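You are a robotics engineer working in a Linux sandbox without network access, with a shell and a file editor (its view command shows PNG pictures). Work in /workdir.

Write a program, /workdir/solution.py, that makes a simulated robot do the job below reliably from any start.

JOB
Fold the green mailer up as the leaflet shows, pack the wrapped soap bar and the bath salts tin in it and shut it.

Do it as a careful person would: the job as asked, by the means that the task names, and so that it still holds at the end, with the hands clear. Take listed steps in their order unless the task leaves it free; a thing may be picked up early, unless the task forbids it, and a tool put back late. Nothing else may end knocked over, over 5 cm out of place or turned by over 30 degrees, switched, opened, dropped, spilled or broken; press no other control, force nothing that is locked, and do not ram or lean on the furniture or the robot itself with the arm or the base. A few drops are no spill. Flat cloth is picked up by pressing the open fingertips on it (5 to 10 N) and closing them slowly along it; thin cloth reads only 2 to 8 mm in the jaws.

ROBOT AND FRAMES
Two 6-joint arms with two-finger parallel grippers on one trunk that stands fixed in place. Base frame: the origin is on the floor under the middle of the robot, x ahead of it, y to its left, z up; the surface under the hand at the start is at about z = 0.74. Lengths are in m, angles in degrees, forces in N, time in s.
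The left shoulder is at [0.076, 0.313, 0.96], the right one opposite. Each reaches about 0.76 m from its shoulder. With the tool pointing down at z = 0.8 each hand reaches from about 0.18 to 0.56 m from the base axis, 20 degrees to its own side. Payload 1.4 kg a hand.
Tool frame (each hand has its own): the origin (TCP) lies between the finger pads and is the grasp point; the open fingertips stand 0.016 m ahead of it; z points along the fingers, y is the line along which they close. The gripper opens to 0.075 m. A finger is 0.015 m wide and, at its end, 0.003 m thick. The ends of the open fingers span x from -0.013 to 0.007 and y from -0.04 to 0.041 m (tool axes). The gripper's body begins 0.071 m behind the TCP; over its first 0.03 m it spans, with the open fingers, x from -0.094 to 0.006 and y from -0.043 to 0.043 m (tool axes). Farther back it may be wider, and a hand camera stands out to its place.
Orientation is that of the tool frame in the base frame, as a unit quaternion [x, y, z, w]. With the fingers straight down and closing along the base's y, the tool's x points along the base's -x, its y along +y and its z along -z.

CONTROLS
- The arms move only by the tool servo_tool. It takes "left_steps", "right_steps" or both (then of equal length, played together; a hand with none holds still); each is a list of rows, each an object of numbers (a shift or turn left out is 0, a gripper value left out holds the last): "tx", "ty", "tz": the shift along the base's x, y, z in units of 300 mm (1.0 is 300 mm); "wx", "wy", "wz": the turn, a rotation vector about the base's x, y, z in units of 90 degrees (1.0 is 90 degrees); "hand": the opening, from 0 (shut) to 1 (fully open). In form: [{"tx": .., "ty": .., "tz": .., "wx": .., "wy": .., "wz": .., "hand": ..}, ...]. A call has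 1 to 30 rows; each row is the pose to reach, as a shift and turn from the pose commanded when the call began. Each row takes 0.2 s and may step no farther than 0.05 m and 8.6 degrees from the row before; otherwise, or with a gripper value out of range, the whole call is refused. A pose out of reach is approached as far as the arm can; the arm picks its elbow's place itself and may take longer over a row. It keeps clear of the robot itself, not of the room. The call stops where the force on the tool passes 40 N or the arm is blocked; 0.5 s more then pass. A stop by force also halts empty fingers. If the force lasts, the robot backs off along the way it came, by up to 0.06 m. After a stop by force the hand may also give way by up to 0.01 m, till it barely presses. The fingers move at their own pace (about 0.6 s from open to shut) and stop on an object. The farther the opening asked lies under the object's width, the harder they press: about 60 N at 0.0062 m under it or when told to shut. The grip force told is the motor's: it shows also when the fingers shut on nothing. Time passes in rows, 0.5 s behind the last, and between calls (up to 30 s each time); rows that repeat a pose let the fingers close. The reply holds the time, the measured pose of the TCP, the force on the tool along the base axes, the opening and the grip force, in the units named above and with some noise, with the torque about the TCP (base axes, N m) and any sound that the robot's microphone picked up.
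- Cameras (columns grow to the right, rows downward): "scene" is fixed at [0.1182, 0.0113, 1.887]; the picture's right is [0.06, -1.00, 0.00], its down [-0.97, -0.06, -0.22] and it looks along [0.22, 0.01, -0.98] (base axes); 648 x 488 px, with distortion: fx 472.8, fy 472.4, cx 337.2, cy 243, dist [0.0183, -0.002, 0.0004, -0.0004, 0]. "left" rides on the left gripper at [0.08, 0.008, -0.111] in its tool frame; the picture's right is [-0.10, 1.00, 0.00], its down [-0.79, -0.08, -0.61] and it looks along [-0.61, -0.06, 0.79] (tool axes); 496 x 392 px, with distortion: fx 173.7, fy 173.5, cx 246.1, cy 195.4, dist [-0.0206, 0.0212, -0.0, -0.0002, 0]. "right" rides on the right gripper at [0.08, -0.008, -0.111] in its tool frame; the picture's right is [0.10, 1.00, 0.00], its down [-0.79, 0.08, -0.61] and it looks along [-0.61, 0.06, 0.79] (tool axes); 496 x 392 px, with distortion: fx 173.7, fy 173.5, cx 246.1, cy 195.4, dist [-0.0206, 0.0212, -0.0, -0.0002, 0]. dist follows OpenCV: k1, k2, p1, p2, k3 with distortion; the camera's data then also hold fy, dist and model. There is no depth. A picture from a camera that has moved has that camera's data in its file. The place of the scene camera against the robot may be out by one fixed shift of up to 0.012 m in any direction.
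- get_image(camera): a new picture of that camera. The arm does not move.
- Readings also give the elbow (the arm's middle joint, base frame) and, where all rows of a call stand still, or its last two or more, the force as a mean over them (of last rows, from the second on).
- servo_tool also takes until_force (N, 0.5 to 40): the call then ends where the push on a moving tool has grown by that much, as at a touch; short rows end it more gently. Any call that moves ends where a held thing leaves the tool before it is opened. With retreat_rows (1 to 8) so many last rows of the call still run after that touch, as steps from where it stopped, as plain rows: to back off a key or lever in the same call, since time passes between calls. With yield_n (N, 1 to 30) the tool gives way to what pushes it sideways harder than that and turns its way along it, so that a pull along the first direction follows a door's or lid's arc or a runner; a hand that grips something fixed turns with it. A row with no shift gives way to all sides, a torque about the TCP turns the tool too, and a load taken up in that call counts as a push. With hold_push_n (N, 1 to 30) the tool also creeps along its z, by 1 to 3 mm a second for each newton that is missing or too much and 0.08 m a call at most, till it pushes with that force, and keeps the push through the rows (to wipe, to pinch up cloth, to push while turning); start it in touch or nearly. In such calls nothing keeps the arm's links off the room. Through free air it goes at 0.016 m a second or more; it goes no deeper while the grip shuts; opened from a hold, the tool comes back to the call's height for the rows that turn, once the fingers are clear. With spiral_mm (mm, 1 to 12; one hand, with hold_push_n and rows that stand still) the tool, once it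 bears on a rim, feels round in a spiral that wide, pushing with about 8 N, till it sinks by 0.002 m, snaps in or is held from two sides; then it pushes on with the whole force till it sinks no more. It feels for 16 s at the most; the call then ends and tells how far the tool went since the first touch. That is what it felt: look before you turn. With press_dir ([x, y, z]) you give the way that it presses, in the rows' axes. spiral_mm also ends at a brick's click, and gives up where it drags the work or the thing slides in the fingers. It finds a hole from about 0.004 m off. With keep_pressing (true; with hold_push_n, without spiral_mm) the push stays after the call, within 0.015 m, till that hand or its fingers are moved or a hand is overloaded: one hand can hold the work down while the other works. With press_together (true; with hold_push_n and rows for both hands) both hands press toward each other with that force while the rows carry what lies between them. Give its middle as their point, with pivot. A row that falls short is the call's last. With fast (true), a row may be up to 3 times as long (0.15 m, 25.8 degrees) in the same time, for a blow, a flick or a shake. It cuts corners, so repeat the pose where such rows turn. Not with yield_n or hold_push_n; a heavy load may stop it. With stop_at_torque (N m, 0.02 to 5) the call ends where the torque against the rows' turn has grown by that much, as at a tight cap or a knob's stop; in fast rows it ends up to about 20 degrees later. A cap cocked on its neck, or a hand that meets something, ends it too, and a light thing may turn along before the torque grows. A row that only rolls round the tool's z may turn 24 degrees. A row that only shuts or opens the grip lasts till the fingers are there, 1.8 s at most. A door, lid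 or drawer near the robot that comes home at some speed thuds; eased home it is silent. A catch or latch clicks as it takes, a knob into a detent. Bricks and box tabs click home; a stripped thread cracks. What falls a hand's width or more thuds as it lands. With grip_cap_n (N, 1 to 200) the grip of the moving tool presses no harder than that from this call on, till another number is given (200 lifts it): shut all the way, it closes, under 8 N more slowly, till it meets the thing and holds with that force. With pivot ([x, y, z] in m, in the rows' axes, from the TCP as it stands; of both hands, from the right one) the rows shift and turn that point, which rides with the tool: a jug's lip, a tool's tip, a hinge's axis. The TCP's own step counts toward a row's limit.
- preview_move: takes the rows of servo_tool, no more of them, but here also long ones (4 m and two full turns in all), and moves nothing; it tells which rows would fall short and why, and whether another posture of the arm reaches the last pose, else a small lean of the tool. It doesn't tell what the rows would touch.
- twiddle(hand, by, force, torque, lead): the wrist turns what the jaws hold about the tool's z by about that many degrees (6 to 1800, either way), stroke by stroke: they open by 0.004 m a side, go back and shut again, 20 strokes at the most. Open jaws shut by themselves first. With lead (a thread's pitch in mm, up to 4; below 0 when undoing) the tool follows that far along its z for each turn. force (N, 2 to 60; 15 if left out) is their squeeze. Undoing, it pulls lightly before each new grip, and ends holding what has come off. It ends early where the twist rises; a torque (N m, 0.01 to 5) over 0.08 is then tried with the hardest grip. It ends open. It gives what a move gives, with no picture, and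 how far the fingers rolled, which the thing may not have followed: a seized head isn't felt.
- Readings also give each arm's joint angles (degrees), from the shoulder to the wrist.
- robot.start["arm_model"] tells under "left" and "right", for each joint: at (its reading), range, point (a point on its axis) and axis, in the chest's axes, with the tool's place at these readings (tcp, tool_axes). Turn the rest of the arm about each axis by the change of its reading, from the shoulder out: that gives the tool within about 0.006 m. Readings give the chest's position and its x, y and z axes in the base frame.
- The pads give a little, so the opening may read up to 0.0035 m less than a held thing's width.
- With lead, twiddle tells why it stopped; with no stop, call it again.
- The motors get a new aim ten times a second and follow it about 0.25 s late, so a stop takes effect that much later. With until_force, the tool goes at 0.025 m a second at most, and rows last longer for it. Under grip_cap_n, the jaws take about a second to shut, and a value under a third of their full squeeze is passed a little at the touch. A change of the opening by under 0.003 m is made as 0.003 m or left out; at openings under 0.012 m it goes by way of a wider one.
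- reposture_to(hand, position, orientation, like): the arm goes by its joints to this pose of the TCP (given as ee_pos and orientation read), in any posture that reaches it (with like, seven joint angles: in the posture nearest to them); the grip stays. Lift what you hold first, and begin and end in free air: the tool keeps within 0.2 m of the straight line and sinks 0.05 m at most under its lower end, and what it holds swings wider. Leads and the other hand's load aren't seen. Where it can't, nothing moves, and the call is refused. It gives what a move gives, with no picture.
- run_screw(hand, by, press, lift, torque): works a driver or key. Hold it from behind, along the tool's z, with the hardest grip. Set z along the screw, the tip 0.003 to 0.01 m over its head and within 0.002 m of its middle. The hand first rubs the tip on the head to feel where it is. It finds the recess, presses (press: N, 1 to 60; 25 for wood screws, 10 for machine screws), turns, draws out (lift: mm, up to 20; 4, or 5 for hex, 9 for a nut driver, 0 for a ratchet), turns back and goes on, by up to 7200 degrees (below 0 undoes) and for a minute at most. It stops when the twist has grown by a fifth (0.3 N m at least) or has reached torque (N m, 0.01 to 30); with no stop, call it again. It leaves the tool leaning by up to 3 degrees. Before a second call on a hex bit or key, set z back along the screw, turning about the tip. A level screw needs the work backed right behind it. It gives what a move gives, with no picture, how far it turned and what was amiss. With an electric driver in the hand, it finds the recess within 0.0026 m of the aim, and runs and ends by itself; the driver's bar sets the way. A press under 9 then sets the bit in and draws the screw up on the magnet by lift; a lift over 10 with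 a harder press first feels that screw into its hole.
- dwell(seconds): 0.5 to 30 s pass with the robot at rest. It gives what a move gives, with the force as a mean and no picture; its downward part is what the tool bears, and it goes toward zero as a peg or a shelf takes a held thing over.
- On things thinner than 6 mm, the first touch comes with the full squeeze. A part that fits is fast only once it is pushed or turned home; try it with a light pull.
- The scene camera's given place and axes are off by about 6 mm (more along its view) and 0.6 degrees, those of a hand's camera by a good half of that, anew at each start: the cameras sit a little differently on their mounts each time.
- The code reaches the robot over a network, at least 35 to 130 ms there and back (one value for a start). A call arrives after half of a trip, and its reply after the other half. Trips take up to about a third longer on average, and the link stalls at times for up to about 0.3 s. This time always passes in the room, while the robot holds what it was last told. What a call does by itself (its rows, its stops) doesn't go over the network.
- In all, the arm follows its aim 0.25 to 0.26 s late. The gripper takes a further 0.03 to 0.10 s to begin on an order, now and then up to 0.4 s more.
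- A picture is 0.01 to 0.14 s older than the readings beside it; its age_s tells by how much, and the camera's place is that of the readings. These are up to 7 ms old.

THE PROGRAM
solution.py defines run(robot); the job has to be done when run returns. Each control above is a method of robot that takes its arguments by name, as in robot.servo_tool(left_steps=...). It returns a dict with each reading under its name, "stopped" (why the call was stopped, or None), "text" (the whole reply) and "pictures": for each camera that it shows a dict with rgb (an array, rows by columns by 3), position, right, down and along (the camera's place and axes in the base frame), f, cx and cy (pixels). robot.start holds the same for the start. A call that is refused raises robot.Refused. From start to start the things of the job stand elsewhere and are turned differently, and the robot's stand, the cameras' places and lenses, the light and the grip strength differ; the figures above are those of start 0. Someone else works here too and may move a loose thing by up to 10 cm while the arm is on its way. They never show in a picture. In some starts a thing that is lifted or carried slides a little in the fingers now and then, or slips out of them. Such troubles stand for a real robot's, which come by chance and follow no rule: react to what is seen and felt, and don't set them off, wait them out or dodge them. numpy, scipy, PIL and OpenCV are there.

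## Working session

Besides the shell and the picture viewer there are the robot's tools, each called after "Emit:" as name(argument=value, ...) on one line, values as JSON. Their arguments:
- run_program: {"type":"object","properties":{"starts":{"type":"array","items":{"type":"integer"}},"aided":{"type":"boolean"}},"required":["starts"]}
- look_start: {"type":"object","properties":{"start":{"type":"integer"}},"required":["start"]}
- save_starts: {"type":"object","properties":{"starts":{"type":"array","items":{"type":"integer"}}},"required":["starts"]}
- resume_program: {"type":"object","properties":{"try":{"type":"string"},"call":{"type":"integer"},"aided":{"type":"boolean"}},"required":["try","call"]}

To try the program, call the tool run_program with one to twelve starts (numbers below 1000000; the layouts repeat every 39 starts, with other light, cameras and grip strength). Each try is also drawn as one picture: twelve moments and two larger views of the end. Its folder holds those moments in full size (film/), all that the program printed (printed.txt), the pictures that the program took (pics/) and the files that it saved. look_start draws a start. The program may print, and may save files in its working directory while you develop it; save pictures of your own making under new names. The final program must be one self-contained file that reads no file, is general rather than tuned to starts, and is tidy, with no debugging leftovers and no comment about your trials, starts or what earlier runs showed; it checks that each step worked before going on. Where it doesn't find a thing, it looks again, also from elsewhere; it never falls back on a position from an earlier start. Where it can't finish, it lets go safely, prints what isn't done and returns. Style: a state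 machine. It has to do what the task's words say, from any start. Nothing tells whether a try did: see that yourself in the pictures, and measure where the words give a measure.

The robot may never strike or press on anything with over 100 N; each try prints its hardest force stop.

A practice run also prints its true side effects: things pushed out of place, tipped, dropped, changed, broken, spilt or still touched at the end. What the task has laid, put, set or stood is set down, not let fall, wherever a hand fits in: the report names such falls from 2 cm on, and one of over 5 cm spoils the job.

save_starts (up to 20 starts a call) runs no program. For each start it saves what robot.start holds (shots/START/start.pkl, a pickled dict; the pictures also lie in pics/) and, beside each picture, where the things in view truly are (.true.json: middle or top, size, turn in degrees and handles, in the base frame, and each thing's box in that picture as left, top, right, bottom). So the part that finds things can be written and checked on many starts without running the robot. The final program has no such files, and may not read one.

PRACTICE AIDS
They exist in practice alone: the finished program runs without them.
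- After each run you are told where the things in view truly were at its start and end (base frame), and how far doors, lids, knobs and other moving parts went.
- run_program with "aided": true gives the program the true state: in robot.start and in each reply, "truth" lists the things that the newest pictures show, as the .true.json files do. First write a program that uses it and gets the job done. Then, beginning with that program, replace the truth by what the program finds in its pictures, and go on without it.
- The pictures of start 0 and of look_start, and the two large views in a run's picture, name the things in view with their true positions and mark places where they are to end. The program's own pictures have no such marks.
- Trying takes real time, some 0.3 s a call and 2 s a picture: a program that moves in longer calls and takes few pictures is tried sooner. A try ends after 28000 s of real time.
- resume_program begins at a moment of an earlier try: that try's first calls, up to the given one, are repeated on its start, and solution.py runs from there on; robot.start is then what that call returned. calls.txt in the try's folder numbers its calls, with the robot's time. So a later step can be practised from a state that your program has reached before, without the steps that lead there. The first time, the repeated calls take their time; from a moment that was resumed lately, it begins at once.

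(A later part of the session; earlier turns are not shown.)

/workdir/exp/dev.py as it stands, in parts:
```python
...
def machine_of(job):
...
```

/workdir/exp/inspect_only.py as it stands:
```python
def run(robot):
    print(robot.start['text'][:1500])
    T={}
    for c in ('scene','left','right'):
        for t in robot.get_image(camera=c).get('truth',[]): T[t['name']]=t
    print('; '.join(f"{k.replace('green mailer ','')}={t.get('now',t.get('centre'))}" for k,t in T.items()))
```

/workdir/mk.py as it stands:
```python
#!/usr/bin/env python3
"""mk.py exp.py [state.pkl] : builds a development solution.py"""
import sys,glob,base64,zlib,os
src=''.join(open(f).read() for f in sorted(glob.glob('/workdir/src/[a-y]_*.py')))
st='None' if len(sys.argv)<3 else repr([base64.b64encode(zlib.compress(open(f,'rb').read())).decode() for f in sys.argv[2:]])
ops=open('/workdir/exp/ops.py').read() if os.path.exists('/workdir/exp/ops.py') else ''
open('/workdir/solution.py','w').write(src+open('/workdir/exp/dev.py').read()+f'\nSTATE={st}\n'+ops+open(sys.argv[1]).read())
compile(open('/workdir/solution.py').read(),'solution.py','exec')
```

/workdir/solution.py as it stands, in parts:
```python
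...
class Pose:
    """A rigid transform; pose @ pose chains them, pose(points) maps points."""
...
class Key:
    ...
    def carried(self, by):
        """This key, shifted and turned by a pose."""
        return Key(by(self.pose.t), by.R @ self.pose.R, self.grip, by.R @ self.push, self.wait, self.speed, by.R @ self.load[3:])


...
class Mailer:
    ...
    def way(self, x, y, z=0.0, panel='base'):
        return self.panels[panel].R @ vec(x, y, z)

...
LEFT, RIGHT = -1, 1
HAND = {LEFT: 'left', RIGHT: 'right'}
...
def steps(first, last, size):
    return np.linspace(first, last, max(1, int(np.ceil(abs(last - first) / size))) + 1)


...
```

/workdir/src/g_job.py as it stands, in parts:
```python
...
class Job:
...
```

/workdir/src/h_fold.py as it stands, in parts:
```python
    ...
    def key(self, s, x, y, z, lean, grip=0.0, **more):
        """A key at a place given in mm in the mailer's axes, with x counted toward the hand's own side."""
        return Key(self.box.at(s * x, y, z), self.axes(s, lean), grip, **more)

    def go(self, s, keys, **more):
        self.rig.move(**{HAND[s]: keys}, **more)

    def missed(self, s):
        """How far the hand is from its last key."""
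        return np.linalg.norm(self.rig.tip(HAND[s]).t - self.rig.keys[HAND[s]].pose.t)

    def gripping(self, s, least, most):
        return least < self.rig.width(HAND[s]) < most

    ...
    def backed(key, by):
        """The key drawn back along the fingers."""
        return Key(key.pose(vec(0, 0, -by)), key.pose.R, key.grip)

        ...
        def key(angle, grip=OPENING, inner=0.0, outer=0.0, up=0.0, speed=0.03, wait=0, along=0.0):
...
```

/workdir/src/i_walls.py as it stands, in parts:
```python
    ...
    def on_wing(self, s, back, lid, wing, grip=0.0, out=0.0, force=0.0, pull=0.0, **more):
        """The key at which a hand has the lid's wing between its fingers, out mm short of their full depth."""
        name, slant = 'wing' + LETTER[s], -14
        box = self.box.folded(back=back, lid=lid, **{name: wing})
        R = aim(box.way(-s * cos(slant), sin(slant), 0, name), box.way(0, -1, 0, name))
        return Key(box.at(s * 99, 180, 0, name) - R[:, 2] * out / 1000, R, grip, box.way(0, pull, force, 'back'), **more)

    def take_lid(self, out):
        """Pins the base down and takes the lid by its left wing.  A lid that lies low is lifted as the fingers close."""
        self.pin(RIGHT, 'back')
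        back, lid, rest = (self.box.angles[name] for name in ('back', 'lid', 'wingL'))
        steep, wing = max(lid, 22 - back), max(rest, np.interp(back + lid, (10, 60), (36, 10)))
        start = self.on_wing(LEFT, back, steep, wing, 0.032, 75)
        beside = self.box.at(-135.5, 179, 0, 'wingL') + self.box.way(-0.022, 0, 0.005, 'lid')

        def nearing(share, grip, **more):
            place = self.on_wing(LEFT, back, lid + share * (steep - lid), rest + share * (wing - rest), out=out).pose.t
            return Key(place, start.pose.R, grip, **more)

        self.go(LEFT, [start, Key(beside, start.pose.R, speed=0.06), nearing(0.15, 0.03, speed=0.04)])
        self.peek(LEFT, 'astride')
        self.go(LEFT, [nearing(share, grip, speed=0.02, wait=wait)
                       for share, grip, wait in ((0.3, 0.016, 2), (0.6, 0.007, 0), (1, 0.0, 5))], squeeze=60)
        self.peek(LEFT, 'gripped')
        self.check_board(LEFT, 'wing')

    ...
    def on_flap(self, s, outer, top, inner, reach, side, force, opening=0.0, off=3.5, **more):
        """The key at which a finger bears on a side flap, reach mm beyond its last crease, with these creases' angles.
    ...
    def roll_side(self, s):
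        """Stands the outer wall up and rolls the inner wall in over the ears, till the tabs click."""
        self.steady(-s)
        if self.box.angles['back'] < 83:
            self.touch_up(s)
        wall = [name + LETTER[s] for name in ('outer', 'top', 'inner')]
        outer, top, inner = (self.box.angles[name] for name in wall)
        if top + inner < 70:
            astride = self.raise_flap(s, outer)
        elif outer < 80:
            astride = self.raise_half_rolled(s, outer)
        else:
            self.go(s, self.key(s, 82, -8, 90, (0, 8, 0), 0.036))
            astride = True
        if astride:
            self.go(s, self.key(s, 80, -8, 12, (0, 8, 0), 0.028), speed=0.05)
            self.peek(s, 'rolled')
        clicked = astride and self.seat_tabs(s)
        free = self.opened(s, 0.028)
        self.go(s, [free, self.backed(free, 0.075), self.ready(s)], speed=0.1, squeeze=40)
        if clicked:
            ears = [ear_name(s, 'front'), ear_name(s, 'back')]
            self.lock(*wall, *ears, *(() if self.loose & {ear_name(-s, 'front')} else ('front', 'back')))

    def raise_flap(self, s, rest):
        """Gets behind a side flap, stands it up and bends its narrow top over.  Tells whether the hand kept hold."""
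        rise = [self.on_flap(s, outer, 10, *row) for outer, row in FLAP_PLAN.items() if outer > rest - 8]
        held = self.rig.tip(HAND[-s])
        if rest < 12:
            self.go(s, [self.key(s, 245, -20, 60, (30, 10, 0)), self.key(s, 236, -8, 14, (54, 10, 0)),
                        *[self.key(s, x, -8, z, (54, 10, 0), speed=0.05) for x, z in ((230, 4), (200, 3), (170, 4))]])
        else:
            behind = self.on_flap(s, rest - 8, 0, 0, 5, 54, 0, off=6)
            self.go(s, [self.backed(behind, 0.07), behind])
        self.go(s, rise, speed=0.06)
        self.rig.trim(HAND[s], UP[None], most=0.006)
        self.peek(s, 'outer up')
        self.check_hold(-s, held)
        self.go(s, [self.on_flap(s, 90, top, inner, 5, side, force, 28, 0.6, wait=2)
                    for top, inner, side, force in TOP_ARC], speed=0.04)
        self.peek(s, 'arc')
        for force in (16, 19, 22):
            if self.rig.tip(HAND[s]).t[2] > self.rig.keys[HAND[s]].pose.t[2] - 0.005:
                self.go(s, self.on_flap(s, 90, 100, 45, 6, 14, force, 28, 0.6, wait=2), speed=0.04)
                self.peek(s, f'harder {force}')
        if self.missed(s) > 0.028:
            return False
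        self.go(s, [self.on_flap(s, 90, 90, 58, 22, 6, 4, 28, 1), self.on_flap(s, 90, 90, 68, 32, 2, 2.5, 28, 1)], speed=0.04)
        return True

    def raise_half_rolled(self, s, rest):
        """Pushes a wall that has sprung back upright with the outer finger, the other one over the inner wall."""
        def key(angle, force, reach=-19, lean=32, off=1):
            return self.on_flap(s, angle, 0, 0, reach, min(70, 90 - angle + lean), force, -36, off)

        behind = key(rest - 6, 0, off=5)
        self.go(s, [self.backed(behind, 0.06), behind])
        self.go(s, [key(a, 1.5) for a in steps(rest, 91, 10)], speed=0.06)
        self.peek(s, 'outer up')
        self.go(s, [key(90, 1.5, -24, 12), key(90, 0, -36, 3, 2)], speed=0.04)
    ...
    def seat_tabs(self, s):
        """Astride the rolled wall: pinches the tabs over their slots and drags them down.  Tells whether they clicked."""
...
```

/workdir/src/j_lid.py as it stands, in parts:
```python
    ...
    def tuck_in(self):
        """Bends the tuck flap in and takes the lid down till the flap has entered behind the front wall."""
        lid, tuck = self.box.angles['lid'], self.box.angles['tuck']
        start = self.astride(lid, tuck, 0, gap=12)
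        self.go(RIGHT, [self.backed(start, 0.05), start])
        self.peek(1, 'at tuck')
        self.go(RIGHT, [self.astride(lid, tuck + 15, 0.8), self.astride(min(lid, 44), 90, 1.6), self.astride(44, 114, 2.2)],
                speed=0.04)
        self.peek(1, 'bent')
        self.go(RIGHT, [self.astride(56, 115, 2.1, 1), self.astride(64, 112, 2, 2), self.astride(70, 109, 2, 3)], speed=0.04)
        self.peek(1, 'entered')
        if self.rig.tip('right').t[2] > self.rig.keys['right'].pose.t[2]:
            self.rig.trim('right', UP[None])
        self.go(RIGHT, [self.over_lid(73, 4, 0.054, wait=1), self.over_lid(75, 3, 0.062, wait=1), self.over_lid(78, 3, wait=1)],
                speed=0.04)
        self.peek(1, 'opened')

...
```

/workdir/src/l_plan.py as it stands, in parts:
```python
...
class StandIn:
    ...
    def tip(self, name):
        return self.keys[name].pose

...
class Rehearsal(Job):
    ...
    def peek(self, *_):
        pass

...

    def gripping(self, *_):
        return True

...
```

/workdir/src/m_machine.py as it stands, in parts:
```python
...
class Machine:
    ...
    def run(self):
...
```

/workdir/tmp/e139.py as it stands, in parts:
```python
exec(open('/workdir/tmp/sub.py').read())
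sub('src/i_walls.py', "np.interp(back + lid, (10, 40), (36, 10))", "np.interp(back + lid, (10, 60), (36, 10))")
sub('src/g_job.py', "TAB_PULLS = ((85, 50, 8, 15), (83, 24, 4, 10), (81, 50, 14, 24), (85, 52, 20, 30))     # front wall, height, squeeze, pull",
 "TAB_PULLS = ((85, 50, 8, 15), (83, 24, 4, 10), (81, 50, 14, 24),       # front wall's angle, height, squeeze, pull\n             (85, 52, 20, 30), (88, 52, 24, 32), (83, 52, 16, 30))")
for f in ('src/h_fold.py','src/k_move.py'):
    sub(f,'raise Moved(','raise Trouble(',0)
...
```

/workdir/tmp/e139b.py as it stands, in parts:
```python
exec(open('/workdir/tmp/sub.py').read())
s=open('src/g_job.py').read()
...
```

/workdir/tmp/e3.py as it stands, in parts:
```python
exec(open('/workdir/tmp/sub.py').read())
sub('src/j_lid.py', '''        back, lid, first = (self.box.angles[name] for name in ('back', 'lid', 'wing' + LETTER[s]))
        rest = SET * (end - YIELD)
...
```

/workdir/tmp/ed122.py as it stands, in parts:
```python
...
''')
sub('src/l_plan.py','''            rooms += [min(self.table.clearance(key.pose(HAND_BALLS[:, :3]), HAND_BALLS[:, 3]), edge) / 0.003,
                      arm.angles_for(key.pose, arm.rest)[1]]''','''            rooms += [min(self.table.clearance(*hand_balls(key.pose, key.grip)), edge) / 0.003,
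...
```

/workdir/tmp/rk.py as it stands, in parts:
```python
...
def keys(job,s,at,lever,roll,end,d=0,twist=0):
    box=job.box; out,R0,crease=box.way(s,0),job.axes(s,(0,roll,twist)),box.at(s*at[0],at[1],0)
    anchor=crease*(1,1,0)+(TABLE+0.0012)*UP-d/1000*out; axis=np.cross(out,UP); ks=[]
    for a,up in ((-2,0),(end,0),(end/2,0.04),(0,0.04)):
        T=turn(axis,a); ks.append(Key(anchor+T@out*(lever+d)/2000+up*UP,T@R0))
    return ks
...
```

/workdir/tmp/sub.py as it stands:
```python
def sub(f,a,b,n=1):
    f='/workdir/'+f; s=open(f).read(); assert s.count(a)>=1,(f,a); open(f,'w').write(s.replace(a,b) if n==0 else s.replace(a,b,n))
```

```bash
cd /workdir && grep -h -E "\] (arc|harder [0-9]+|rolled|pinched) (left|right)" runs/137_start*/log.txt runs/138*/log.txt runs/140*/log.txt | grep -v "w 0.0[12][0-9]* *$.*pinched" | awk '{$1="";print}' | sed -E 's/tip \[[^]]*\] //' | grep -E "arc|harder|rolled" | cut -c1-120 | sort | head -70; cp exp/inspect_only.py solution.py
```

```text
 arc left box [-100. -11.9 45.9] err [-4.9 3.7 -8.9] [0.2 1.5 0.1] F [-0.7, -4.1, 7.5] w 0.0285
 arc left box [-100.3 -16.3 44. ] err [ -9.1 4.2 -10.8] [0.3 2.3 0.3] F [-1.7, -4.4, 6.1] w 0.0283
 arc left box [-100.5 -18.3 46.8] err [-10.3 6. -8. ] [1.1 2.6 0.2] F [0.7, -4.9, 3.8] w 0.0286
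 arc left box [-101.4 -13.3 46.2] err [-6.4 5.1 -8.7] [0.6 1.8 0. ] F [-0.8, -3.8, 8.3] w 0.0286
 arc left box [-101.8 -13.2 45.3] err [-6.2 5.6 -9.5] [0.8 1.7 0.3] F [-2.3, -3.4, 6.6] w 0.0284
 arc left box [-99.2 -13.2 44.9] err [-6.1 2.9 -9.9] [0.1 1.5 0.1] F [-1.9, -4.9, 6.7] w 0.0288
 arc left box [-99.5 -14. 46. ] err [-6.9 3.1 -8.8] [0.6 1.9 0.2] F [-1.9, -5.1, 6.1] w 0.0286
 arc left box [-99.6 -10.5 44.7] err [ -3.3 3.5 -10.1] [ 0.8 0.8 -0. ] F [-1.9, -4.9, 6.3] w 0.0287
 arc left box [-99.6 -14.6 44.8] err [ -7.3 3.7 -10. ] [0.5 2.2 0.3] F [-1.6, -4.5, 5.6] w 0.0286
 arc left box [-99.6 -15.7 46.5] err [-8.7 2.9 -8.3] [-0. 2.2 -0.2] F [-1.6, -3.7, 6.6] w 0.0291
 arc left box [-99.9 -13.6 46.3] err [-6.7 3.1 -8.5] [0.2 2. 0.2] F [-1.9, -4.0, 7.0] w 0.0284
 arc right box [ 98.5 -10.5 52. ] err [-3.4 -2.3 -2.8] [ 0.2 1.4 -0.2] F [-0.8, 2.4, 11.5] w 0.0291
 arc right box [ 98.8 -14.6 46.9] err [-7.1 -3.3 -7.9] [-0.3 2.1 -0.2] F [-2.5, 4.7, 3.7] w 0.0292
 arc right box [ 99.1 -14.2 44.1] err [ -6.8 -3.4 -10.7] [-0.6 1.9 -0.2] F [-2.1, 3.5, 6.0] w 0.0287
 arc right box [ 99.2 -13.4 42.3] err [ -5.8 -3.8 -12.5] [-0.6 1.6 -0.1] F [-3.8, 3.7, 6.0] w 0.0284
 arc right box [ 99.4 -13.3 45.3] err [-5.8 -3.9 -9.5] [-0.3 1.9 0. ] F [-2.2, 4.5, 7.2] w 0.0281
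 arc right box [ 99.6 -16.1 43.6] err [ -8.8 -3.8 -11.2] [-0.8 1.9 -0.1] F [-2.2, 4.1, 5.3] w 0.0284
 arc right box [ 99.8 -14.2 42.9] err [ -6.3 -4.9 -11.9] [-0.8 1.6 -0.3] F [-4.2, 3.8, 5.8] w 0.0284
 arc right box [100.1 -14.6 57.9] err [-7.1 -4.6 3.1] [ 0.5 2.3 -0.3] F [-2.4, 1.3, 13.8] w 0.0286
 arc right box [100.1 -17.8 44. ] err [-10.2 -4.8 -10.8] [-0.7 2.7 -0.2] F [-2.5, 4.5, 5.6] w 0.0283
 arc right box [100.9 -16.4 44.3] err [ -8.7 -5.6 -10.5] [-0.7 2.3 -0.2] F [-1.4, 5.5, 6.3] w 0.0288
 arc right box [101.2 -11.5 53.3] err [-4. -5.5 -1.6] [-0.3 1.5 -0.1] F [-2.6, 3.6, 10.8] w 0.0288
 arc right box [101.4 -12.7 47.3] err [-5. -5.9 -7.5] [-0.8 1.9 -0.5] F [-1.4, 4.3, 7.9] w 0.0286
 rolled left box [-77.3 -5. 12.8] err [ 3.2 -2.5 0.8] [-0.8 -0.6 0.3] F [-4.8, 2.6, 2.4] w 0.0277
 rolled left box [-77.5 -5.1 13.5] err [ 3. -2.4 1.5] [-0.5 -0.6 0. ] F [-4.6, 3.2, 2.1] w 0.0281
 rolled left box [-77.8 -5.5 13.6] err [ 2.5 -2.2 1.6] [-0.5 -0.1 0.1] F [-4.1, 3.1, 1.0] w 0.0278
 rolled left box [-77.9 -5.3 12.2] err [ 2.8 -2. 0.2] [-0.5 -0.7 0.3] F [-4.3, 2.3, 1.2] w 0.028
 rolled left box [-77.9 -6.2 13.4] err [ 1.9 -2. 1.4] [-0.6 -0.6 -0. ] F [-3.1, 3.1, 1.5] w 0.0281
 rolled left box [-78.1 -5.6 13.9] err [ 2.5 -1.7 1.9] [-0.6 -0.6 0.2] F [-4.2, 1.6, 1.3] w 0.0282
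 rolled left box [-78.3 -5.9 14.4] err [ 2.1 -1.7 2.4] [-0.7 -0.9 0.1] F [-3.8, 2.9, 1.3] w 0.0276
 rolled left box [-78.4 -4.3 13.8] err [ 3.8 -1.3 1.8] [-0.4 -0.7 -0.1] F [-4.9, 3.1, 1.4] w 0.028
 rolled left box [-78.4 -5.9 15.7] err [ 2.2 -1.4 3.7] [-0.6 -0.7 0.2] F [-3.1, 2.9, 1.4] w 0.0282
 rolled left box [-78.6 -4.4 13.4] err [ 3.7 -0.9 1.4] [-0.6 -0.8 0. ] F [-3.8, 3.9, 2.5] w 0.0277
 rolled left box [-79.6 -7.1 14.1] err [ 0.8 -0.5 2.1] [-0.5 -0.2 -0.1] F [-4.2, 2.9, 1.9] w 0.0279
 rolled right box [77.3 -5.9 14.2] err [2. 2.8 2.2] [ 0.8 -0.6 -0. ] F [-5.0, -3.6, 1.7] w 0.0281
 rolled right box [77.6 -5.7 13.3] err [2.5 2.2 1.3] [ 0.7 -0.7 0. ] F [-4.6, -3.4, 1.9] w 0.0285
 rolled right box [77.7 -6.7 14.4] err [1.2 2.4 2.4] [ 0.7 -0.5 0. ] F [-4.1, -4.2, 2.4] w 0.0284
 rolled right box [77.9 -5.7 13.3] err [2.2 2.2 1.3] [ 0.6 -0.8 -0.1] F [-3.2, -3.5, 2.0] w 0.028
 rolled right box [77.9 -7.2 12.9] err [0.7 2.2 0.9] [ 0.2 -1. 0.1] F [-3.8, -1.3, 0.9] w 0.0284
 rolled right box [78. -5.6 13.5] err [2.3 2.1 1.5] [ 0.7 -0.2 -0.1] F [-4.8, -3.4, 1.4] w 0.0277
 rolled right box [78.1 -5.4 14. ] err [2.5 2. 2. ] [ 0.8 -0.6 0.1] F [-3.5, -2.8, 2.3] w 0.028
 rolled right box [78.4 -6. 13.8] err [1.9 1.7 1.8] [ 0.3 -1. 0.1] F [-5.2, -1.9, 1.0] w 0.0266
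 rolled right box [78.4 -6.6 13.2] err [1.3 1.7 1.2] [ 0.7 -0.4 0.2] F [-4.1, -2.8, 1.2] w 0.028
 rolled right box [78.6 -5.4 12.4] err [2.6 1.5 0.4] [ 0.5 -0.4 0.1] F [-3.1, -2.9, 1.3] w 0.0278
 rolled right box [78.6 -5.7 14.1] err [2.2 1.6 2.1] [ 0.7 -0.3 -0.1] F [-4.0, -3.2, 1.0] w 0.0282
 rolled right box [78.7 -5.1 13.2] err [2.7 1.6 1.2] [ 0.5 -0.5 -0.3] F [-4.4, -2.4, 1.4] w 0.0279
 rolled right box [78.7 -7.4 13.3] err [0.5 1.3 1.3] [ 0.7 -0.3 -0.1] F [-4.6, -3.6, 0.8] w 0.028
 rolled right box [78.8 -6.1 14.1] err [1.7 1.4 2.1] [ 0.7 -0.7 -0.1] F [-4.0, -3.5, 0.6] w 0.0281
 rolled right box [78.9 -5.6 14.2] err [2.3 1.2 2.2] [ 0.1 -0.7 0.2] F [-4.5, -1.9, 1.5] w 0.0292
 rolled right box [79.1 -6. 13.8] err [1.9 1.1 1.8] [ 0.2 -1. -0. ] F [-5.1, -2.1, 1.7] w 0.0266
```

Emit:
resume_program(try="139_start66", call=345, aided=true)

```text
start 66: the program ran to its end; ended at 696 s after 3 calls; force stops 0; side effects: pillow box front is still touched; pillow box right roll is still touched; pillow box right inner is still touched; picture: runs/142_start66/film.png
truly, at the start (base frame, m): green mailer middle [0.319, -0.024, 0.741], turned -103.0 degrees; wrapped soap bar middle [0.546, 0.152, 0.749], turned 128.0 degrees; green mailer inside top [0.323, -0.025, 0.742], turned -103.0 degrees; bath salts tin middle [0.487, -0.415, 0.749], turned 4.0 degrees; green mailer right back ear middle [0.375, -0.154, 0.741], turned to 0.0 degrees (shut 90.0, open 0.0); green mailer right wall top middle [0.283, -0.175, 0.741], turned to 0.0 degrees (shut 90.0, open 0.0); green mailer right outer wall middle [0.29, -0.143, 0.741], turned to -0.0 degrees (shut 90.0, open 0.0); green mailer right inner wall middle [0.275, -0.207, 0.741], turned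 to 0.0 degrees (shut 90.0, open 0.0); green mailer right lid wing middle [0.463, -0.167, 0.741], turned to 0.0 degrees (shut 90.0, open 0.0); green mailer back wall middle [0.403, -0.044, 0.741], turned to -0.0 degrees (shut 90.0, open 0.0); green mailer right front ear middle [0.209, -0.114, 0.741], turned to -0.0 degrees (shut 90.0, open 0.0); green mailer lid middle [0.487, -0.064, 0.741], turned to -0.0 degrees (shut 90.0, open 0.0); green mailer front wall middle [0.234, -0.004, 0.741], turned to 0.0 degrees (shut 90.0, open 0.0); green mailer tuck flap middle [0.567, -0.083, 0.741], turned to -0.0 degrees (shut 90.0, open 0.0); green mailer left back ear middle [0.428, 0.066, 0.741], turned to 0.0 degrees (shut 90.0, open 0.0); green mailer left lid wing middle [0.513, 0.038, 0.741], turned to 0.0 degrees (shut 90.0, open 0.0)
truly, at the end (base frame, m): green mailer middle [0.386, 0.014, 0.741], turned -84.0 degrees; wrapped soap bar middle [0.467, 0.492, 0.749], turned -171.0 degrees; green mailer inside top [0.39, 0.014, 0.742], turned -84.0 degrees; bath salts tin middle [0.399, -0.447, 0.749], turned 43.0 degrees; green mailer right wall top middle [0.394, -0.074, 0.802], turned to 101.6 degrees (shut 90.0, open 0.0); green mailer left front ear middle [0.346, 0.099, 0.77], turned to 89.2 degrees (shut 90.0, open 0.0); green mailer right outer wall middle [0.394, -0.076, 0.772], turned to 90.0 degrees (shut 90.0, open 0.0); green mailer right front ear middle [0.364, -0.077, 0.77], turned to 89.6 degrees (shut 90.0, open 0.0); green mailer right inner wall middle [0.391, -0.046, 0.786], turned to 19.8 degrees (shut 90.0, open 0.0); green mailer right back ear middle [0.425, -0.071, 0.771], turned to 89.6 degrees (shut 90.0, open 0.0); green mailer front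 wall middle [0.33, 0.009, 0.772], turned to 90.9 degrees (shut 90.0, open 0.0); green mailer left back ear middle [0.408, 0.108, 0.771], turned to 82.5 degrees (shut 90.0, open 0.0); green mailer left outer wall middle [0.374, 0.135, 0.741], turned to 0.1 degrees (shut 90.0, open 0.0); green mailer right lid wing middle [0.483, -0.083, 0.849], turned to 0.0 degrees (shut 90.0, open 0.0); green mailer left wall top middle [0.37, 0.169, 0.741], turned to 0.0 degrees (shut 90.0, open 0.0); green mailer back wall middle [0.441, 0.02, 0.772], turned to 89.6 degrees (shut 90.0, open 0.0)
truly, parts that move: green mailer right back ear turns from 90 (shut) to 0 (open) degrees: 0 at the start, -77.1 to 153.4 on the way, 89.6 at the end; green mailer right wall top turns from 90 (shut) to 0 (open) degrees: 0 at the start, -0.5 to 102.4 on the way, 101.6 at the end; green mailer right outer wall turns from 90 (shut) to 0 (open) degrees: -0 at the start, -0.1 to 90.4 on the way, 90 at the end; green mailer right inner wall turns from 90 (shut) to 0 (open) degrees: 0 at the start, 0 to 40 on the way, 19.8 at the end; green mailer right lid wing turns from 90 (shut) to 0 (open) degrees: 0 at the start, 0 to 0 on the way, 0 at the end; green mailer back wall turns from 90 (shut) to 0 (open) degrees: -0 at the start, -0 to 163.1 on the way, 89.6 at the end; green mailer right front ear turns from 90 (shut) to 0 (open) degrees: -0 at the start, -18.6 to 160 on the way, 89.6 at the end; green mailer lid turns from 90 (shut) to 0 (open) degrees: -0 at the start, -66 to 16.3 on the way, -32.7 at the end
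clock: 695.0
left_ee_pos: [0.3242, 0.0842, 0.792]
left_orientation: [0.627, 0.725, -0.231, 0.169]
left_ft_force: [-0.6, -1.2, 7.9]
left_mean force: [-0.62, -1.4, 9.1]
left_torque: [0.01, -0.02, 0.13]
left_width: 0.0018
left_gripper_force: 35.4
left_joint angles: [30.1, 22.9, 0.0, 125.6, 15.8, 60.3, -47.5]
left_elbow: [0.1662, 0.2391, 1.203]
right_ee_pos: [0.3729, -0.0856, 0.8167]
right_orientation: [-0.06, 0.98, 0.148, 0.119]
right_ft_force: [3.6, 10.2, 17.9]
right_mean force: [3.43, 10.17, 17.38]
right_torque: [0.48, 0.33, 0.01]
right_width: 0.0287
right_gripper_force: 6.0
right_joint angles: [27.6, 24.9, 0.0, 114.8, 20.6, 80.2, 22.3]
right_elbow: [0.176, -0.239, 1.1989]
right joints allow a turn about the tool's z of: [100.0, -140.0]
chest position: [-0.0003, 0.0003, 0.9601]
chest axes: [[1.0, 0.0, 0.0003], [0.0, 1.0, -0.0002], [-0.0003, 0.0002, 1.0]]
green mailer=[0.386, 0.014, 0.741]; wrapped soap bar=[0.467, 0.492, 0.749]; inside=None; bath salts tin=[0.399, -0.447, 0.749]; right wall top=101.6; left front ear=89.2; right outer wall=90.0; right front ear=89.6; right inner wall=19.8; right back ear=89.6; front wall=90.9; left back ear=82.5; left outer wall=0.1; right lid wing=0.0; left wall top=0.0; back wall=89.6
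```

Emit:
resume_program(try="139_start66", call=348, aided=true)

```text
start 66: the program ran to its end; ended at 702 s after 3 calls; force stops 0; side effects: pillow box front is still touched; pillow box right side is still touched; pillow box right roll is still touched; pillow box right inner is still touched; picture: runs/143_start66/film.png
truly, at the start (base frame, m): green mailer middle [0.319, -0.024, 0.741], turned -103.0 degrees; wrapped soap bar middle [0.546, 0.152, 0.749], turned 128.0 degrees; green mailer inside top [0.323, -0.025, 0.742], turned -103.0 degrees; bath salts tin middle [0.487, -0.415, 0.749], turned 4.0 degrees; green mailer right back ear middle [0.375, -0.154, 0.741], turned to 0.0 degrees (shut 90.0, open 0.0); green mailer right wall top middle [0.283, -0.175, 0.741], turned to 0.0 degrees (shut 90.0, open 0.0); green mailer right outer wall middle [0.29, -0.143, 0.741], turned to -0.0 degrees (shut 90.0, open 0.0); green mailer right inner wall middle [0.275, -0.207, 0.741], turned to 0.0 degrees (shut 90.0, open 0.0); green mailer right lid wing middle [0.463, -0.167, 0.741], turned to 0.0 degrees (shut 90.0, open 0.0); green mailer back wall middle [0.403, -0.044, 0.741], turned to -0.0 degrees (shut 90.0, open 0.0); green mailer right front ear middle [0.209, -0.114, 0.741], turned to -0.0 degrees (shut 90.0, open 0.0); green mailer lid middle [0.487, -0.064, 0.741], turned to -0.0 degrees (shut 90.0, open 0.0); green mailer front wall middle [0.234, -0.004, 0.741], turned to 0.0 degrees (shut 90.0, open 0.0); green mailer tuck flap middle [0.567, -0.083, 0.741], turned to -0.0 degrees (shut 90.0, open 0.0); green mailer left back ear middle [0.428, 0.066, 0.741], turned to 0.0 degrees (shut 90.0, open 0.0); green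 mailer left lid wing middle [0.513, 0.038, 0.741], turned to 0.0 degrees (shut 90.0, open 0.0)
truly, at the end (base frame, m): green mailer middle [0.386, 0.014, 0.741], turned -84.0 degrees; wrapped soap bar middle [0.467, 0.492, 0.749], turned -171.0 degrees; green mailer inside top [0.39, 0.015, 0.742], turned -84.0 degrees; bath salts tin middle [0.399, -0.447, 0.749], turned 43.0 degrees; green mailer right wall top middle [0.394, -0.073, 0.802], turned to 103.2 degrees (shut 90.0, open 0.0); green mailer left front ear middle [0.346, 0.099, 0.77], turned to 89.2 degrees (shut 90.0, open 0.0); green mailer right inner wall middle [0.392, -0.048, 0.782], turned to 28.0 degrees (shut 90.0, open 0.0); green mailer right outer wall middle [0.394, -0.076, 0.772], turned to 90.4 degrees (shut 90.0, open 0.0); green mailer front wall middle [0.33, 0.009, 0.772], turned to 91.0 degrees (shut 90.0, open 0.0); green mailer left back ear middle [0.408, 0.108, 0.771], turned to 82.5 degrees (shut 90.0, open 0.0); green mailer left outer wall middle [0.374, 0.136, 0.741], turned to 0.1 degrees (shut 90.0, open 0.0); green mailer right lid wing middle [0.483, -0.083, 0.849], turned to 0.0 degrees (shut 90.0, open 0.0); green mailer left wall top middle [0.37, 0.169, 0.741], turned to 0.0 degrees (shut 90.0, open 0.0); green mailer back wall middle [0.442, 0.02, 0.772], turned to 89.7 degrees (shut 90.0, open 0.0); green mailer lid middle [0.472, 0.023, 0.848], turned to -33.8 degrees (shut 90.0, open 0.0); green mailer left inner wall middle [0.367, 0.201, 0.741], turned to 0.0 degrees (shut 90.0, open 0.0)
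truly, parts that move: green mailer right back ear turns from 90 (shut) to 0 (open) degrees: 0 at the start, 0 to 90.3 on the way, 90.1 at the end; green mailer right wall top turns from 90 (shut) to 0 (open) degrees: 0 at the start, 0 to 105.8 on the way, 103.2 at the end; green mailer right outer wall turns from 90 (shut) to 0 (open) degrees: -0 at the start, -0 to 90.5 on the way, 90.4 at the end; green mailer right inner wall turns from 90 (shut) to 0 (open) degrees: 0 at the start, 0 to 28 on the way, 28 at the end; green mailer right lid wing turns from 90 (shut) to 0 (open) degrees: 0 at the start, 0 to 0 on the way, 0 at the end; green mailer back wall turns from 90 (shut) to 0 (open) degrees: -0 at the start, -0 to 89.7 on the way, 89.7 at the end; green mailer right front ear turns from 90 (shut) to 0 (open) degrees: -0 at the start, -0 to 90.3 on the way, 90 at the end; green mailer lid turns from 90 (shut) to 0 (open) degrees: -0 at the start, -33.8 to -0 on the way, -33.8 at the end
clock: 701.0
left_ee_pos: [0.3244, 0.0844, 0.7919]
left_orientation: [0.627, 0.725, -0.231, 0.169]
left_ft_force: [-0.7, -0.7, 8.7]
left_mean force: [-0.69, -0.89, 9.37]
left_torque: [-0.04, -0.09, 0.12]
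left_width: 0.0018
left_gripper_force: 35.4
left_joint angles: [30.1, 22.9, 0.0, 125.6, 15.8, 60.3, -47.5]
left_elbow: [0.1662, 0.2391, 1.203]
right_ee_pos: [0.3778, -0.062, 0.8202]
right_orientation: [-0.058, 0.992, 0.051, 0.103]
right_ft_force: [-2.6, -2.2, 22.1]
right_mean force: [-1.67, -1.63, 22.12]
right_torque: [-0.24, 0.32, 0.03]
right_width: 0.0046
right_gripper_force: 23.5
right_joint angles: [34.3, 31.7, 0.0, 100.8, 34.3, 91.0, 27.5]
right_elbow: [0.191, -0.211, 1.1849]
right joints allow a turn about the tool's z of: [90.0, -150.0]
chest position: [-0.0005, 0.0001, 0.9601]
chest axes: [[1.0, 0.0, 0.0005], [0.0, 1.0, 0.0001], [-0.0005, -0.0001, 1.0]]
green mailer=[0.386, 0.014, 0.741]; wrapped soap bar=[0.467, 0.492, 0.749]; inside=None; bath salts tin=[0.399, -0.447, 0.749]; right wall top=103.2; left front ear=89.2; right inner wall=28.0; right outer wall=90.4; right front ear=90.0; right back ear=90.1; front wall=91.0; left back ear=82.5; left outer wall=0.1; right lid wing=0.0; left wall top=0.0; back wall=89.7; lid=-33.8; left inner wall=0.0
```

```bash
cd /workdir && cp old/final_139.py solution.py && ls runs | tail -2
```

```text
142_start66
143_start66
```

```bash
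cd /workdir && cmp solution.py old/final_139.py; grep -c "horizontal\|def on_top" src/i_walls.py; cat > tmp/e144.py <<'EOF'
exec(open('/workdir/tmp/sub.py').read())
f='src/i_walls.py'
sub(f,"""        start = self.on_wing(LEFT, back, steep, wing, 0.032, 75)
""","""        start = self.on_wing(LEFT, back, steep, wing, 0.032, 75).carried(Pose(self.box.way(0, -0.016)))
""")
sub(f,"""        clicked = astride and self.seat_tabs(s)
""","""        clicked = astride and self.missed(s) < 0.012 and self.seat_tabs(s)
""")
sub(f,"behind = self.on_flap(s, rest - 8, 0, 0, 5, 54, 0, off=6)","behind = self.on_flap(s, rest - 8, 0, 0, 5, 54, 0, off=6, speed=0.05)")
sub(f,"""        for force in (16, 19, 22):
            if self.rig.tip(HAND[s]).t[2] > self.rig.keys[HAND[s]].pose.t[2] - 0.005:
                self.go(s, self.on_flap(s, 90, 100, 45, 6, 14, force, 28, 0.6, wait=2), speed=0.04)
                self.peek(s, f'harder {force}')
        if self.missed(s) > 0.028:
            return False
""","""        for force in (16, 19, 22):
            if self.above_key(s) > -0.005:
                self.go(s, self.on_flap(s, 90, 100, 45, 6, 14, force, 28, 0.6, wait=2), speed=0.04)
                self.peek(s, f'harder {force}')
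        if self.missed(s) > 0.028:
            return False
        if self.above_key(s) > 0:                 # the finger rests on the wall's top: ease off and slide it inward
            self.go(s, [self.on_flap(s, 90, 95, 5, 3, 14, 2, 28, 0.6),
                        self.on_flap(s, 90, 95, 12, 18, 10, 2, 28, 0.6, wait=1)], speed=0.04)
            self.peek(s, 'slid in')
""")
sub(f,"""        def key(angle, force, reach=-19, lean=32, off=1):
            return self.on_flap(s, angle, 0, 0, reach, min(70, 90 - angle + lean), force, -36, off)

        behind = key(rest - 6, 0, off=5)
        self.go(s, [self.backed(behind, 0.06), behind])
        self.go(s, [key(a, 1.5) for a in steps(rest, 91, 10)], speed=0.06)
""","""        def key(angle, force, reach=-19, lean=32, off=1, **more):
            return self.on_flap(s, angle, 0, 0, reach, min(66, 90 - angle + lean), force, -36, off, **more)

        behind = key(max(rest - 10, 8), 0, off=5, speed=0.04)
        beside = behind.carried(Pose(self.box.way(s * 0.03, 0)))
        self.go(s, [self.backed(beside, 0.04), beside, behind])
        self.peek(s, 'behind')
        self.go(s, [key(a, 1.5) for a in steps(max(rest, 10), 91, 10)], speed=0.06)
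""")
sub('src/h_fold.py',"""    def gripping(self, s, least, most):""","""    def above_key(self, s):
        return self.rig.tip(HAND[s]).t[2] - self.rig.keys[HAND[s]].pose.t[2]

    def gripping(self, s, least, most):""")
sub('src/j_lid.py',"if self.rig.tip('right').t[2] > self.rig.keys['right'].pose.t[2]:","if self.above_key(RIGHT) > 0:")
sub('src/l_plan.py',"""    def gripping(self, *_):""","""    def above_key(self, *_):
        return -0.01

    def gripping(self, *_):""")
EOF
python3 tmp/e144.py && echo ok; grep -n -A1 "STEP roll the" runs/140_start66/log.txt; cat exp/step.py exp/one.py
```

```text
0
ok
147:STEP roll the right wall in 1
148-SAVED call 370 t=762.3 
--
170:STEP roll the left wall in 1
171-SAVED call 414 t=857.1 
PEEK=True
def main(job):
    m=machine_of(job); first=m.stages[0][0]; n=len(m.stages)
    choose=m.choose
    def ch():
        st=choose()
        return st if m.stages and m.stages[0][0] is first and m.tries[first]<1+getattr(job,'progress')[3] else None
    m.choose=ch; m.survey=ch
    m.run()
def main(job):
    m=machine_of(job); first=m.stages[0][0]; n=len(m.stages)
    choose=m.choose
    def ch():
        st=choose()
        return st if len(m.stages)==n else None
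    m.choose=ch; m.survey=ch
    m.run()
```

```bash
cd /workdir && python3 - <<'EOF'
exec(open('/workdir/tmp/sub.py').read())
sub('src/l_plan.py',"""    def above_key(self, *_):
        return -0.01

""","")
EOF
cat > exp/stuck.py <<'EOF'
PEEK=True
SHIFT=0.006; SLIDE=True
_of=Job.on_flap
def on_flap(self,s,outer,top,inner,reach,side,force,opening=0.0,off=3.5,**more):
    k=_of(self,s,outer,top,inner,reach,side,force,opening,off,**more)
    if opening==28 and reach in (5,6) and top>=78 and self.attempt==0: k=k.carried(Pose(self.box.way(s*SHIFT,0)))
    return k
Job.on_flap=on_flap
def main(job):
    m=machine_of(job); first=m.stages[0][0]
    choose=m.choose
    def ch():
        st=choose()
        return st if first in m.stages[0] else None
    m.choose=ch; m.survey=ch
    m.run()
EOF
./mk.py exp/stuck.py runs/140_start66/state_370.pkl && echo built
```

```text
built
```

Emit:
resume_program(try="140_start66", call=370, aided=true)

```text
start 66: the program ran to its end; ended at 863 s after 55 calls; force stops 1, the hardest at 40 N; side effects: pillow box front is still touched; picture: runs/144_start66/film.png
truly, at the start (base frame, m): green mailer middle [0.319, -0.024, 0.741], turned -103.0 degrees; wrapped soap bar middle [0.546, 0.152, 0.749], turned 128.0 degrees; green mailer inside top [0.323, -0.025, 0.742], turned -103.0 degrees; bath salts tin middle [0.487, -0.415, 0.749], turned 4.0 degrees; green mailer right back ear middle [0.375, -0.154, 0.741], turned to 0.0 degrees (shut 90.0, open 0.0); green mailer right wall top middle [0.283, -0.175, 0.741], turned to 0.0 degrees (shut 90.0, open 0.0); green mailer right outer wall middle [0.29, -0.143, 0.741], turned to -0.0 degrees (shut 90.0, open 0.0); green mailer right inner wall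 middle [0.275, -0.207, 0.741], turned to 0.0 degrees (shut 90.0, open 0.0); green mailer right lid wing middle [0.463, -0.167, 0.741], turned to 0.0 degrees (shut 90.0, open 0.0); green mailer back wall middle [0.403, -0.044, 0.741], turned to -0.0 degrees (shut 90.0, open 0.0); green mailer right front ear middle [0.209, -0.114, 0.741], turned to -0.0 degrees (shut 90.0, open 0.0); green mailer lid middle [0.487, -0.064, 0.741], turned to -0.0 degrees (shut 90.0, open 0.0); green mailer front wall middle [0.234, -0.004, 0.741], turned to 0.0 degrees (shut 90.0, open 0.0); green mailer tuck flap middle [0.567, -0.083, 0.741], turned to -0.0 degrees (shut 90.0, open 0.0); green mailer left back ear middle [0.428, 0.066, 0.741], turned to 0.0 degrees (shut 90.0, open 0.0); green mailer left lid wing middle [0.513, 0.038, 0.741], turned to 0.0 degrees (shut 90.0, open 0.0)
truly, at the end (base frame, m): green mailer middle [0.385, 0.022, 0.741], turned -82.0 degrees; wrapped soap bar middle [0.468, 0.491, 0.749], turned -172.0 degrees; green mailer inside top [0.389, 0.022, 0.742], turned -82.0 degrees; bath salts tin middle [0.4, -0.447, 0.749], turned 43.0 degrees; green mailer left front ear middle [0.342, 0.106, 0.77], turned to 88.8 degrees (shut 90.0, open 0.0); green mailer front wall middle [0.33, 0.014, 0.772], turned to 91.0 degrees (shut 90.0, open 0.0); green mailer left back ear middle [0.405, 0.117, 0.772], turned to 83.0 degrees (shut 90.0, open 0.0); green mailer left outer wall middle [0.368, 0.143, 0.741], turned to 0.1 degrees (shut 90.0, open 0.0); green mailer right wall top middle [0.398, -0.066, 0.803], turned to 90.4 degrees (shut 90.0, open 0.0); green mailer back wall middle [0.442, 0.03, 0.772], turned to 87.0 degrees (shut 90.0, open 0.0); green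 mailer right outer wall middle [0.398, -0.068, 0.772], turned to 89.6 degrees (shut 90.0, open 0.0); green mailer right inner wall middle [0.397, -0.064, 0.772], turned to 90.0 degrees (shut 90.0, open 0.0); green mailer left inner wall middle [0.359, 0.208, 0.741], turned to 0.0 degrees (shut 90.0, open 0.0); green mailer right back ear middle [0.43, -0.061, 0.772], turned to 89.5 degrees (shut 90.0, open 0.0); green mailer right lid wing middle [0.493, -0.07, 0.847], turned to 0.0 degrees (shut 90.0, open 0.0); green mailer left lid wing middle [0.459, 0.138, 0.851], turned to 16.1 degrees (shut 90.0, open 0.0)
truly, parts that move: green mailer right back ear turns from 90 (shut) to 0 (open) degrees: 0 at the start, -77.5 to 151.9 on the way, 89.5 at the end; green mailer right wall top turns from 90 (shut) to 0 (open) degrees: 0 at the start, -0.6 to 96 on the way, 90.4 at the end; green mailer right outer wall turns from 90 (shut) to 0 (open) degrees: -0 at the start, -0.1 to 90.4 on the way, 89.6 at the end; green mailer right inner wall turns from 90 (shut) to 0 (open) degrees: 0 at the start, 0 to 103.5 on the way, 90 at the end; green mailer right lid wing turns from 90 (shut) to 0 (open) degrees: 0 at the start, 0 to 0 on the way, 0 at the end; green mailer back wall turns from 90 (shut) to 0 (open) degrees: -0 at the start, -0.1 to 163.2 on the way, 87 at the end; green mailer right front ear turns from 90 (shut) to 0 (open) degrees: -0 at the start, -21.9 to 159.7 on the way, 89.5 at the end; green mailer lid turns from 90 (shut) to 0 (open) degrees: -0 at the start, -68.5 to 39.2 on the way, -35.8 at the end
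```

```bash
cd /workdir && cp old/final_139.py solution.py; d=runs/$(ls runs | grep start66 | tail -1); echo $d; grep -v PIN $d/log.txt | sed -E 's/M \[[^]]*\] yaw [-0-9.]* tilt [0-9]* //; s/(ear[FB][LR]|front|back|lid|wing[LR])\*?=[-0-9]*(\([-+0-9]*\))? ?//g; s/tip \[[^]]*\] //' | cut -c1-150 | head -70
```

```text
runs/144_start66
STEP roll the right wall in 1
SAVED call 370 t=762.3 
[377] SEE 0.92 2.4s at [0.385 0.004] -86.0 off [ 1.9 -1.3  0.2] err [1.1 1.  0.4] tilt 0 topR=1(+2) innerR=13(-0) 
[379]   . touch up topR=-1 innerR=13 
   [379]  right box [80.3 58.  26.3] err [-1.3 -2.4 -4.3] [-0.3  0.  -0.3] F [5.8, -2.0, -3.3] w 0.0
[383] SEE 0.92 2.7s at [0.384 0.004] -86.6 off [-1.   0.4 -0.5] err [1.2 1.3 0.5] tilt 0 topR=0(+1) innerR=12(-1) 
[386]   . outer up outerR=90 topR=9 innerR=22 
   [386]  right box [98.  -7.6 62.1] err [-1.5 -1.1 -0. ] [0.6 0.3 0.4] F [0.6, -2.7, -1.4] w 0.0276
[388]   . arc outerR=88 topR=96 innerR=18 
   [388]  right box [103.1 -11.4  55.8] err [-4.  -1.4  0.9] [ 0.7  1.6 -0.1] F [-2.1, 2.2, 13.0] w 0.0283
[390]   . harder 16 outerR=88 topR=96 innerR=18 
   [390]  right box [105.  -14.6  53.1] err [-7.1 -3.7 -0.1] [ 0.3  2.2 -0.2] F [1.8, 6.3, 18.6] w 0.0287
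[392]   . harder 19 outerR=37 topR=55 innerR=14 
   [392]  right box [185.5 -71.9  14.4] err [-59.5 -87.5 -38.9] [-18.9  11.1  -0.8] F [-0.1, 0.6, 0.4] w 0.0276
[399] SEE 0.93 12.9s at [0.385 0.005] -85.9 off [1.2 0.7 0.7] err [1.3 1.2 0.3] tilt 0 outerR*=52(+3) topR*=-3(-58) innerR*=70(+56) 
STEP roll the right wall in 2
SAVED call 399 t=813.3 
[402]   . outer up outerR=76 topR=71 innerR=16 
   [402]  right box [93.2 -8.1 62.4] err [-2.3  3.6  0.2] [1.3 0.3 1. ] F [-0.4, -1.3, -1.9] w 0.028
[404]   . arc outerR=81 topR=75 innerR=37 
   [404]  right box [ 94.7 -16.5  53.9] err [-9.3  0.6 -0.9] [1.2 2.8 0.2] F [-2.7, 2.9, 10.8] w 0.0287
[406]   . harder 16 outerR=81 topR=72 innerR=41 
   [406]  right box [ 96.2 -17.6  53.1] err [-10.2  -1.2  -0.2] [ 1.2  2.5 -0.3] F [1.7, 8.6, 11.7] w 0.029
[408]   . harder 19 outerR=84 topR=38 innerR=88 
   [408]  right box [ 97.5 -17.7  49.5] err [-10.3  -2.5  -3.8] [ 0.6  3.  -0.2] F [-2.3, 8.1, 15.8] w 0.029
[410]   . harder 22 outerR=84 topR=33 innerR=95 
   [410]  right box [ 99.9 -20.6  48.4] err [-12.9  -5.1  -4.9] [ 0.   3.4 -0.3] F [1.1, 11.3, 12.3] w 0.029
[413]   . rolled outerR=89 topR=82 innerR=76 
   [413]  right box [79.3 -6.4 12.7] err [1.5 0.8 0.7] [ 0.3 -0.4 -0. ] F [-4.2, -2.5, 1.0] w 0.028
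[415]   . pinched outerR=90 topR=77 innerR=104 
   [415]  right box [88.6 -8.2  9.8] err [-0.2 -0.6 -0.2] [ 0.2 -0.1 -0.4] F [3.1, 2.5, 0.1] w 0.0059
   TEXT 419 heard: click, click
[420]   . dragged outerR=90 topR=90 innerR=90 
   [420]  right box [ 88.1 -10.3  44.2] err [-2.3 -0.3 -3.8] [ 0.   0.4 -0.2] F [-1.7, -0.6, 3.0] w 0.0066
[425] SEE 0.91 1.7s at [0.385 0.004] -85.7 off [ 0.5 -0.5  0.2] err [1.9 1.6 0.6] tilt 0 
SAVED call 425 t=862.7 end
```

```bash
cd /workdir && grep -v PIN runs/138_start41/log.txt | sed -E 's/M \[[^]]*\] yaw [-0-9.]* tilt [0-9]* //; s/(ear[FB][LR]|front|back|lid|wing[LR])\*?=[-0-9]*(\([-+0-9]*\))? ?//g; s/tip \[[^]]*\] //' | cut -c1-130 | grep -A1 "arc\|harder\|rolled\|pinched" | head -16; cat > tmp/e145.py <<'EOF'
exec(open('/workdir/tmp/sub.py').read())
f='src/i_walls.py'
sub(f,"""        for force in (16, 19, 22):
            if self.above_key(s) > -0.005:
                self.go(s, self.on_flap(s, 90, 100, 45, 6, 14, force, 28, 0.6, wait=2), speed=0.04)
""","""        for force in (16, 19, 22):
            if self.height(s) > 0.049:
                self.go(s, self.on_flap(s, 90, 90, 30, 7, 14, force, 28, 0.6, wait=2), speed=0.04)
""")
sub(f,"        if self.above_key(s) > 0:                 # the finger","        if self.height(s) > 0.052:                # the finger")
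sub('src/h_fold.py',"""    def above_key(self, s):
        return self.rig.tip(HAND[s]).t[2] - self.rig.keys[HAND[s]].pose.t[2]
""","""    def height(self, s):
        \"\"\"How high the fingertips are over the mailer's base.\"\"\"
        return self.rig.tip(HAND[s]).t[2] - self.box.pose.t[2]
""")
sub('src/j_lid.py',"if self.above_key(RIGHT) > 0:","if self.rig.tip('right').t[2] > self.rig.keys['right'].pose.t[2]:")
EOF
python3 tmp/e145.py && ./mk.py exp/stuck.py runs/140_start66/state_370.pkl && echo built; cat > wl <<'EOF'
#!/bin/bash
grep -v PIN $1/log.txt | sed -E 's/M \[[^]]*\] yaw [-0-9.]* tilt [0-9]* //; s/(ear[FB][LR]|front|back|lid|wing[LR])\*?=[-0-9]*(\([-+0-9]*\))? ?//g; s/tip \[[^]]*\] //' | cut -c1-130 | grep -v "touch up\|SAVED" | head -${2:-60}
EOF
chmod +x wl
```

```text
[313]   . arc outerR=90 topR=73 innerR=36 
   [313]  right box [100.7 -12.1  56.8] err [-4.6 -5.   2. ] [ 0.2  1.8 -0.3] F [-2.8, 1.5, 14.1] w 0.0288
[315]   . harder 16 outerR=88 topR=91 innerR=42 
   [315]  right box [104.5 -13.6  53.4] err [-5.9 -9.1  0.2] [-0.9  1.9 -0.6] F [-0.6, 5.0, 18.6] w 0.0292
[317]   . harder 19 outerR=89 topR=102 innerR=62 outerL=1 
   [317]  right box [103.6 -12.2  42.6] err [ -4.5  -8.1 -10.6] [-1.4  1.9 -0.6] F [0.2, 8.4, 12.0] w 0.0292
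[320]   . rolled outerR=89 topR=100 innerR=58 outerL=1 
   [320]  right box [79.2 -4.6 14.3] err [3.4 0.9 2.3] [ 0.9 -0.7 -0.2] F [-4.4, -3.3, 0.8] w 0.0281
[322]   . pinched outerR=90 topR=72 innerR=108 outerL=1 
   [322]  right box [86.6 -5.8 13.4] err [2.1 1.5 3.4] [ 0.9 -0.6  0. ] F [0.2, 0.8, -0.5] w 0.0058
built
```

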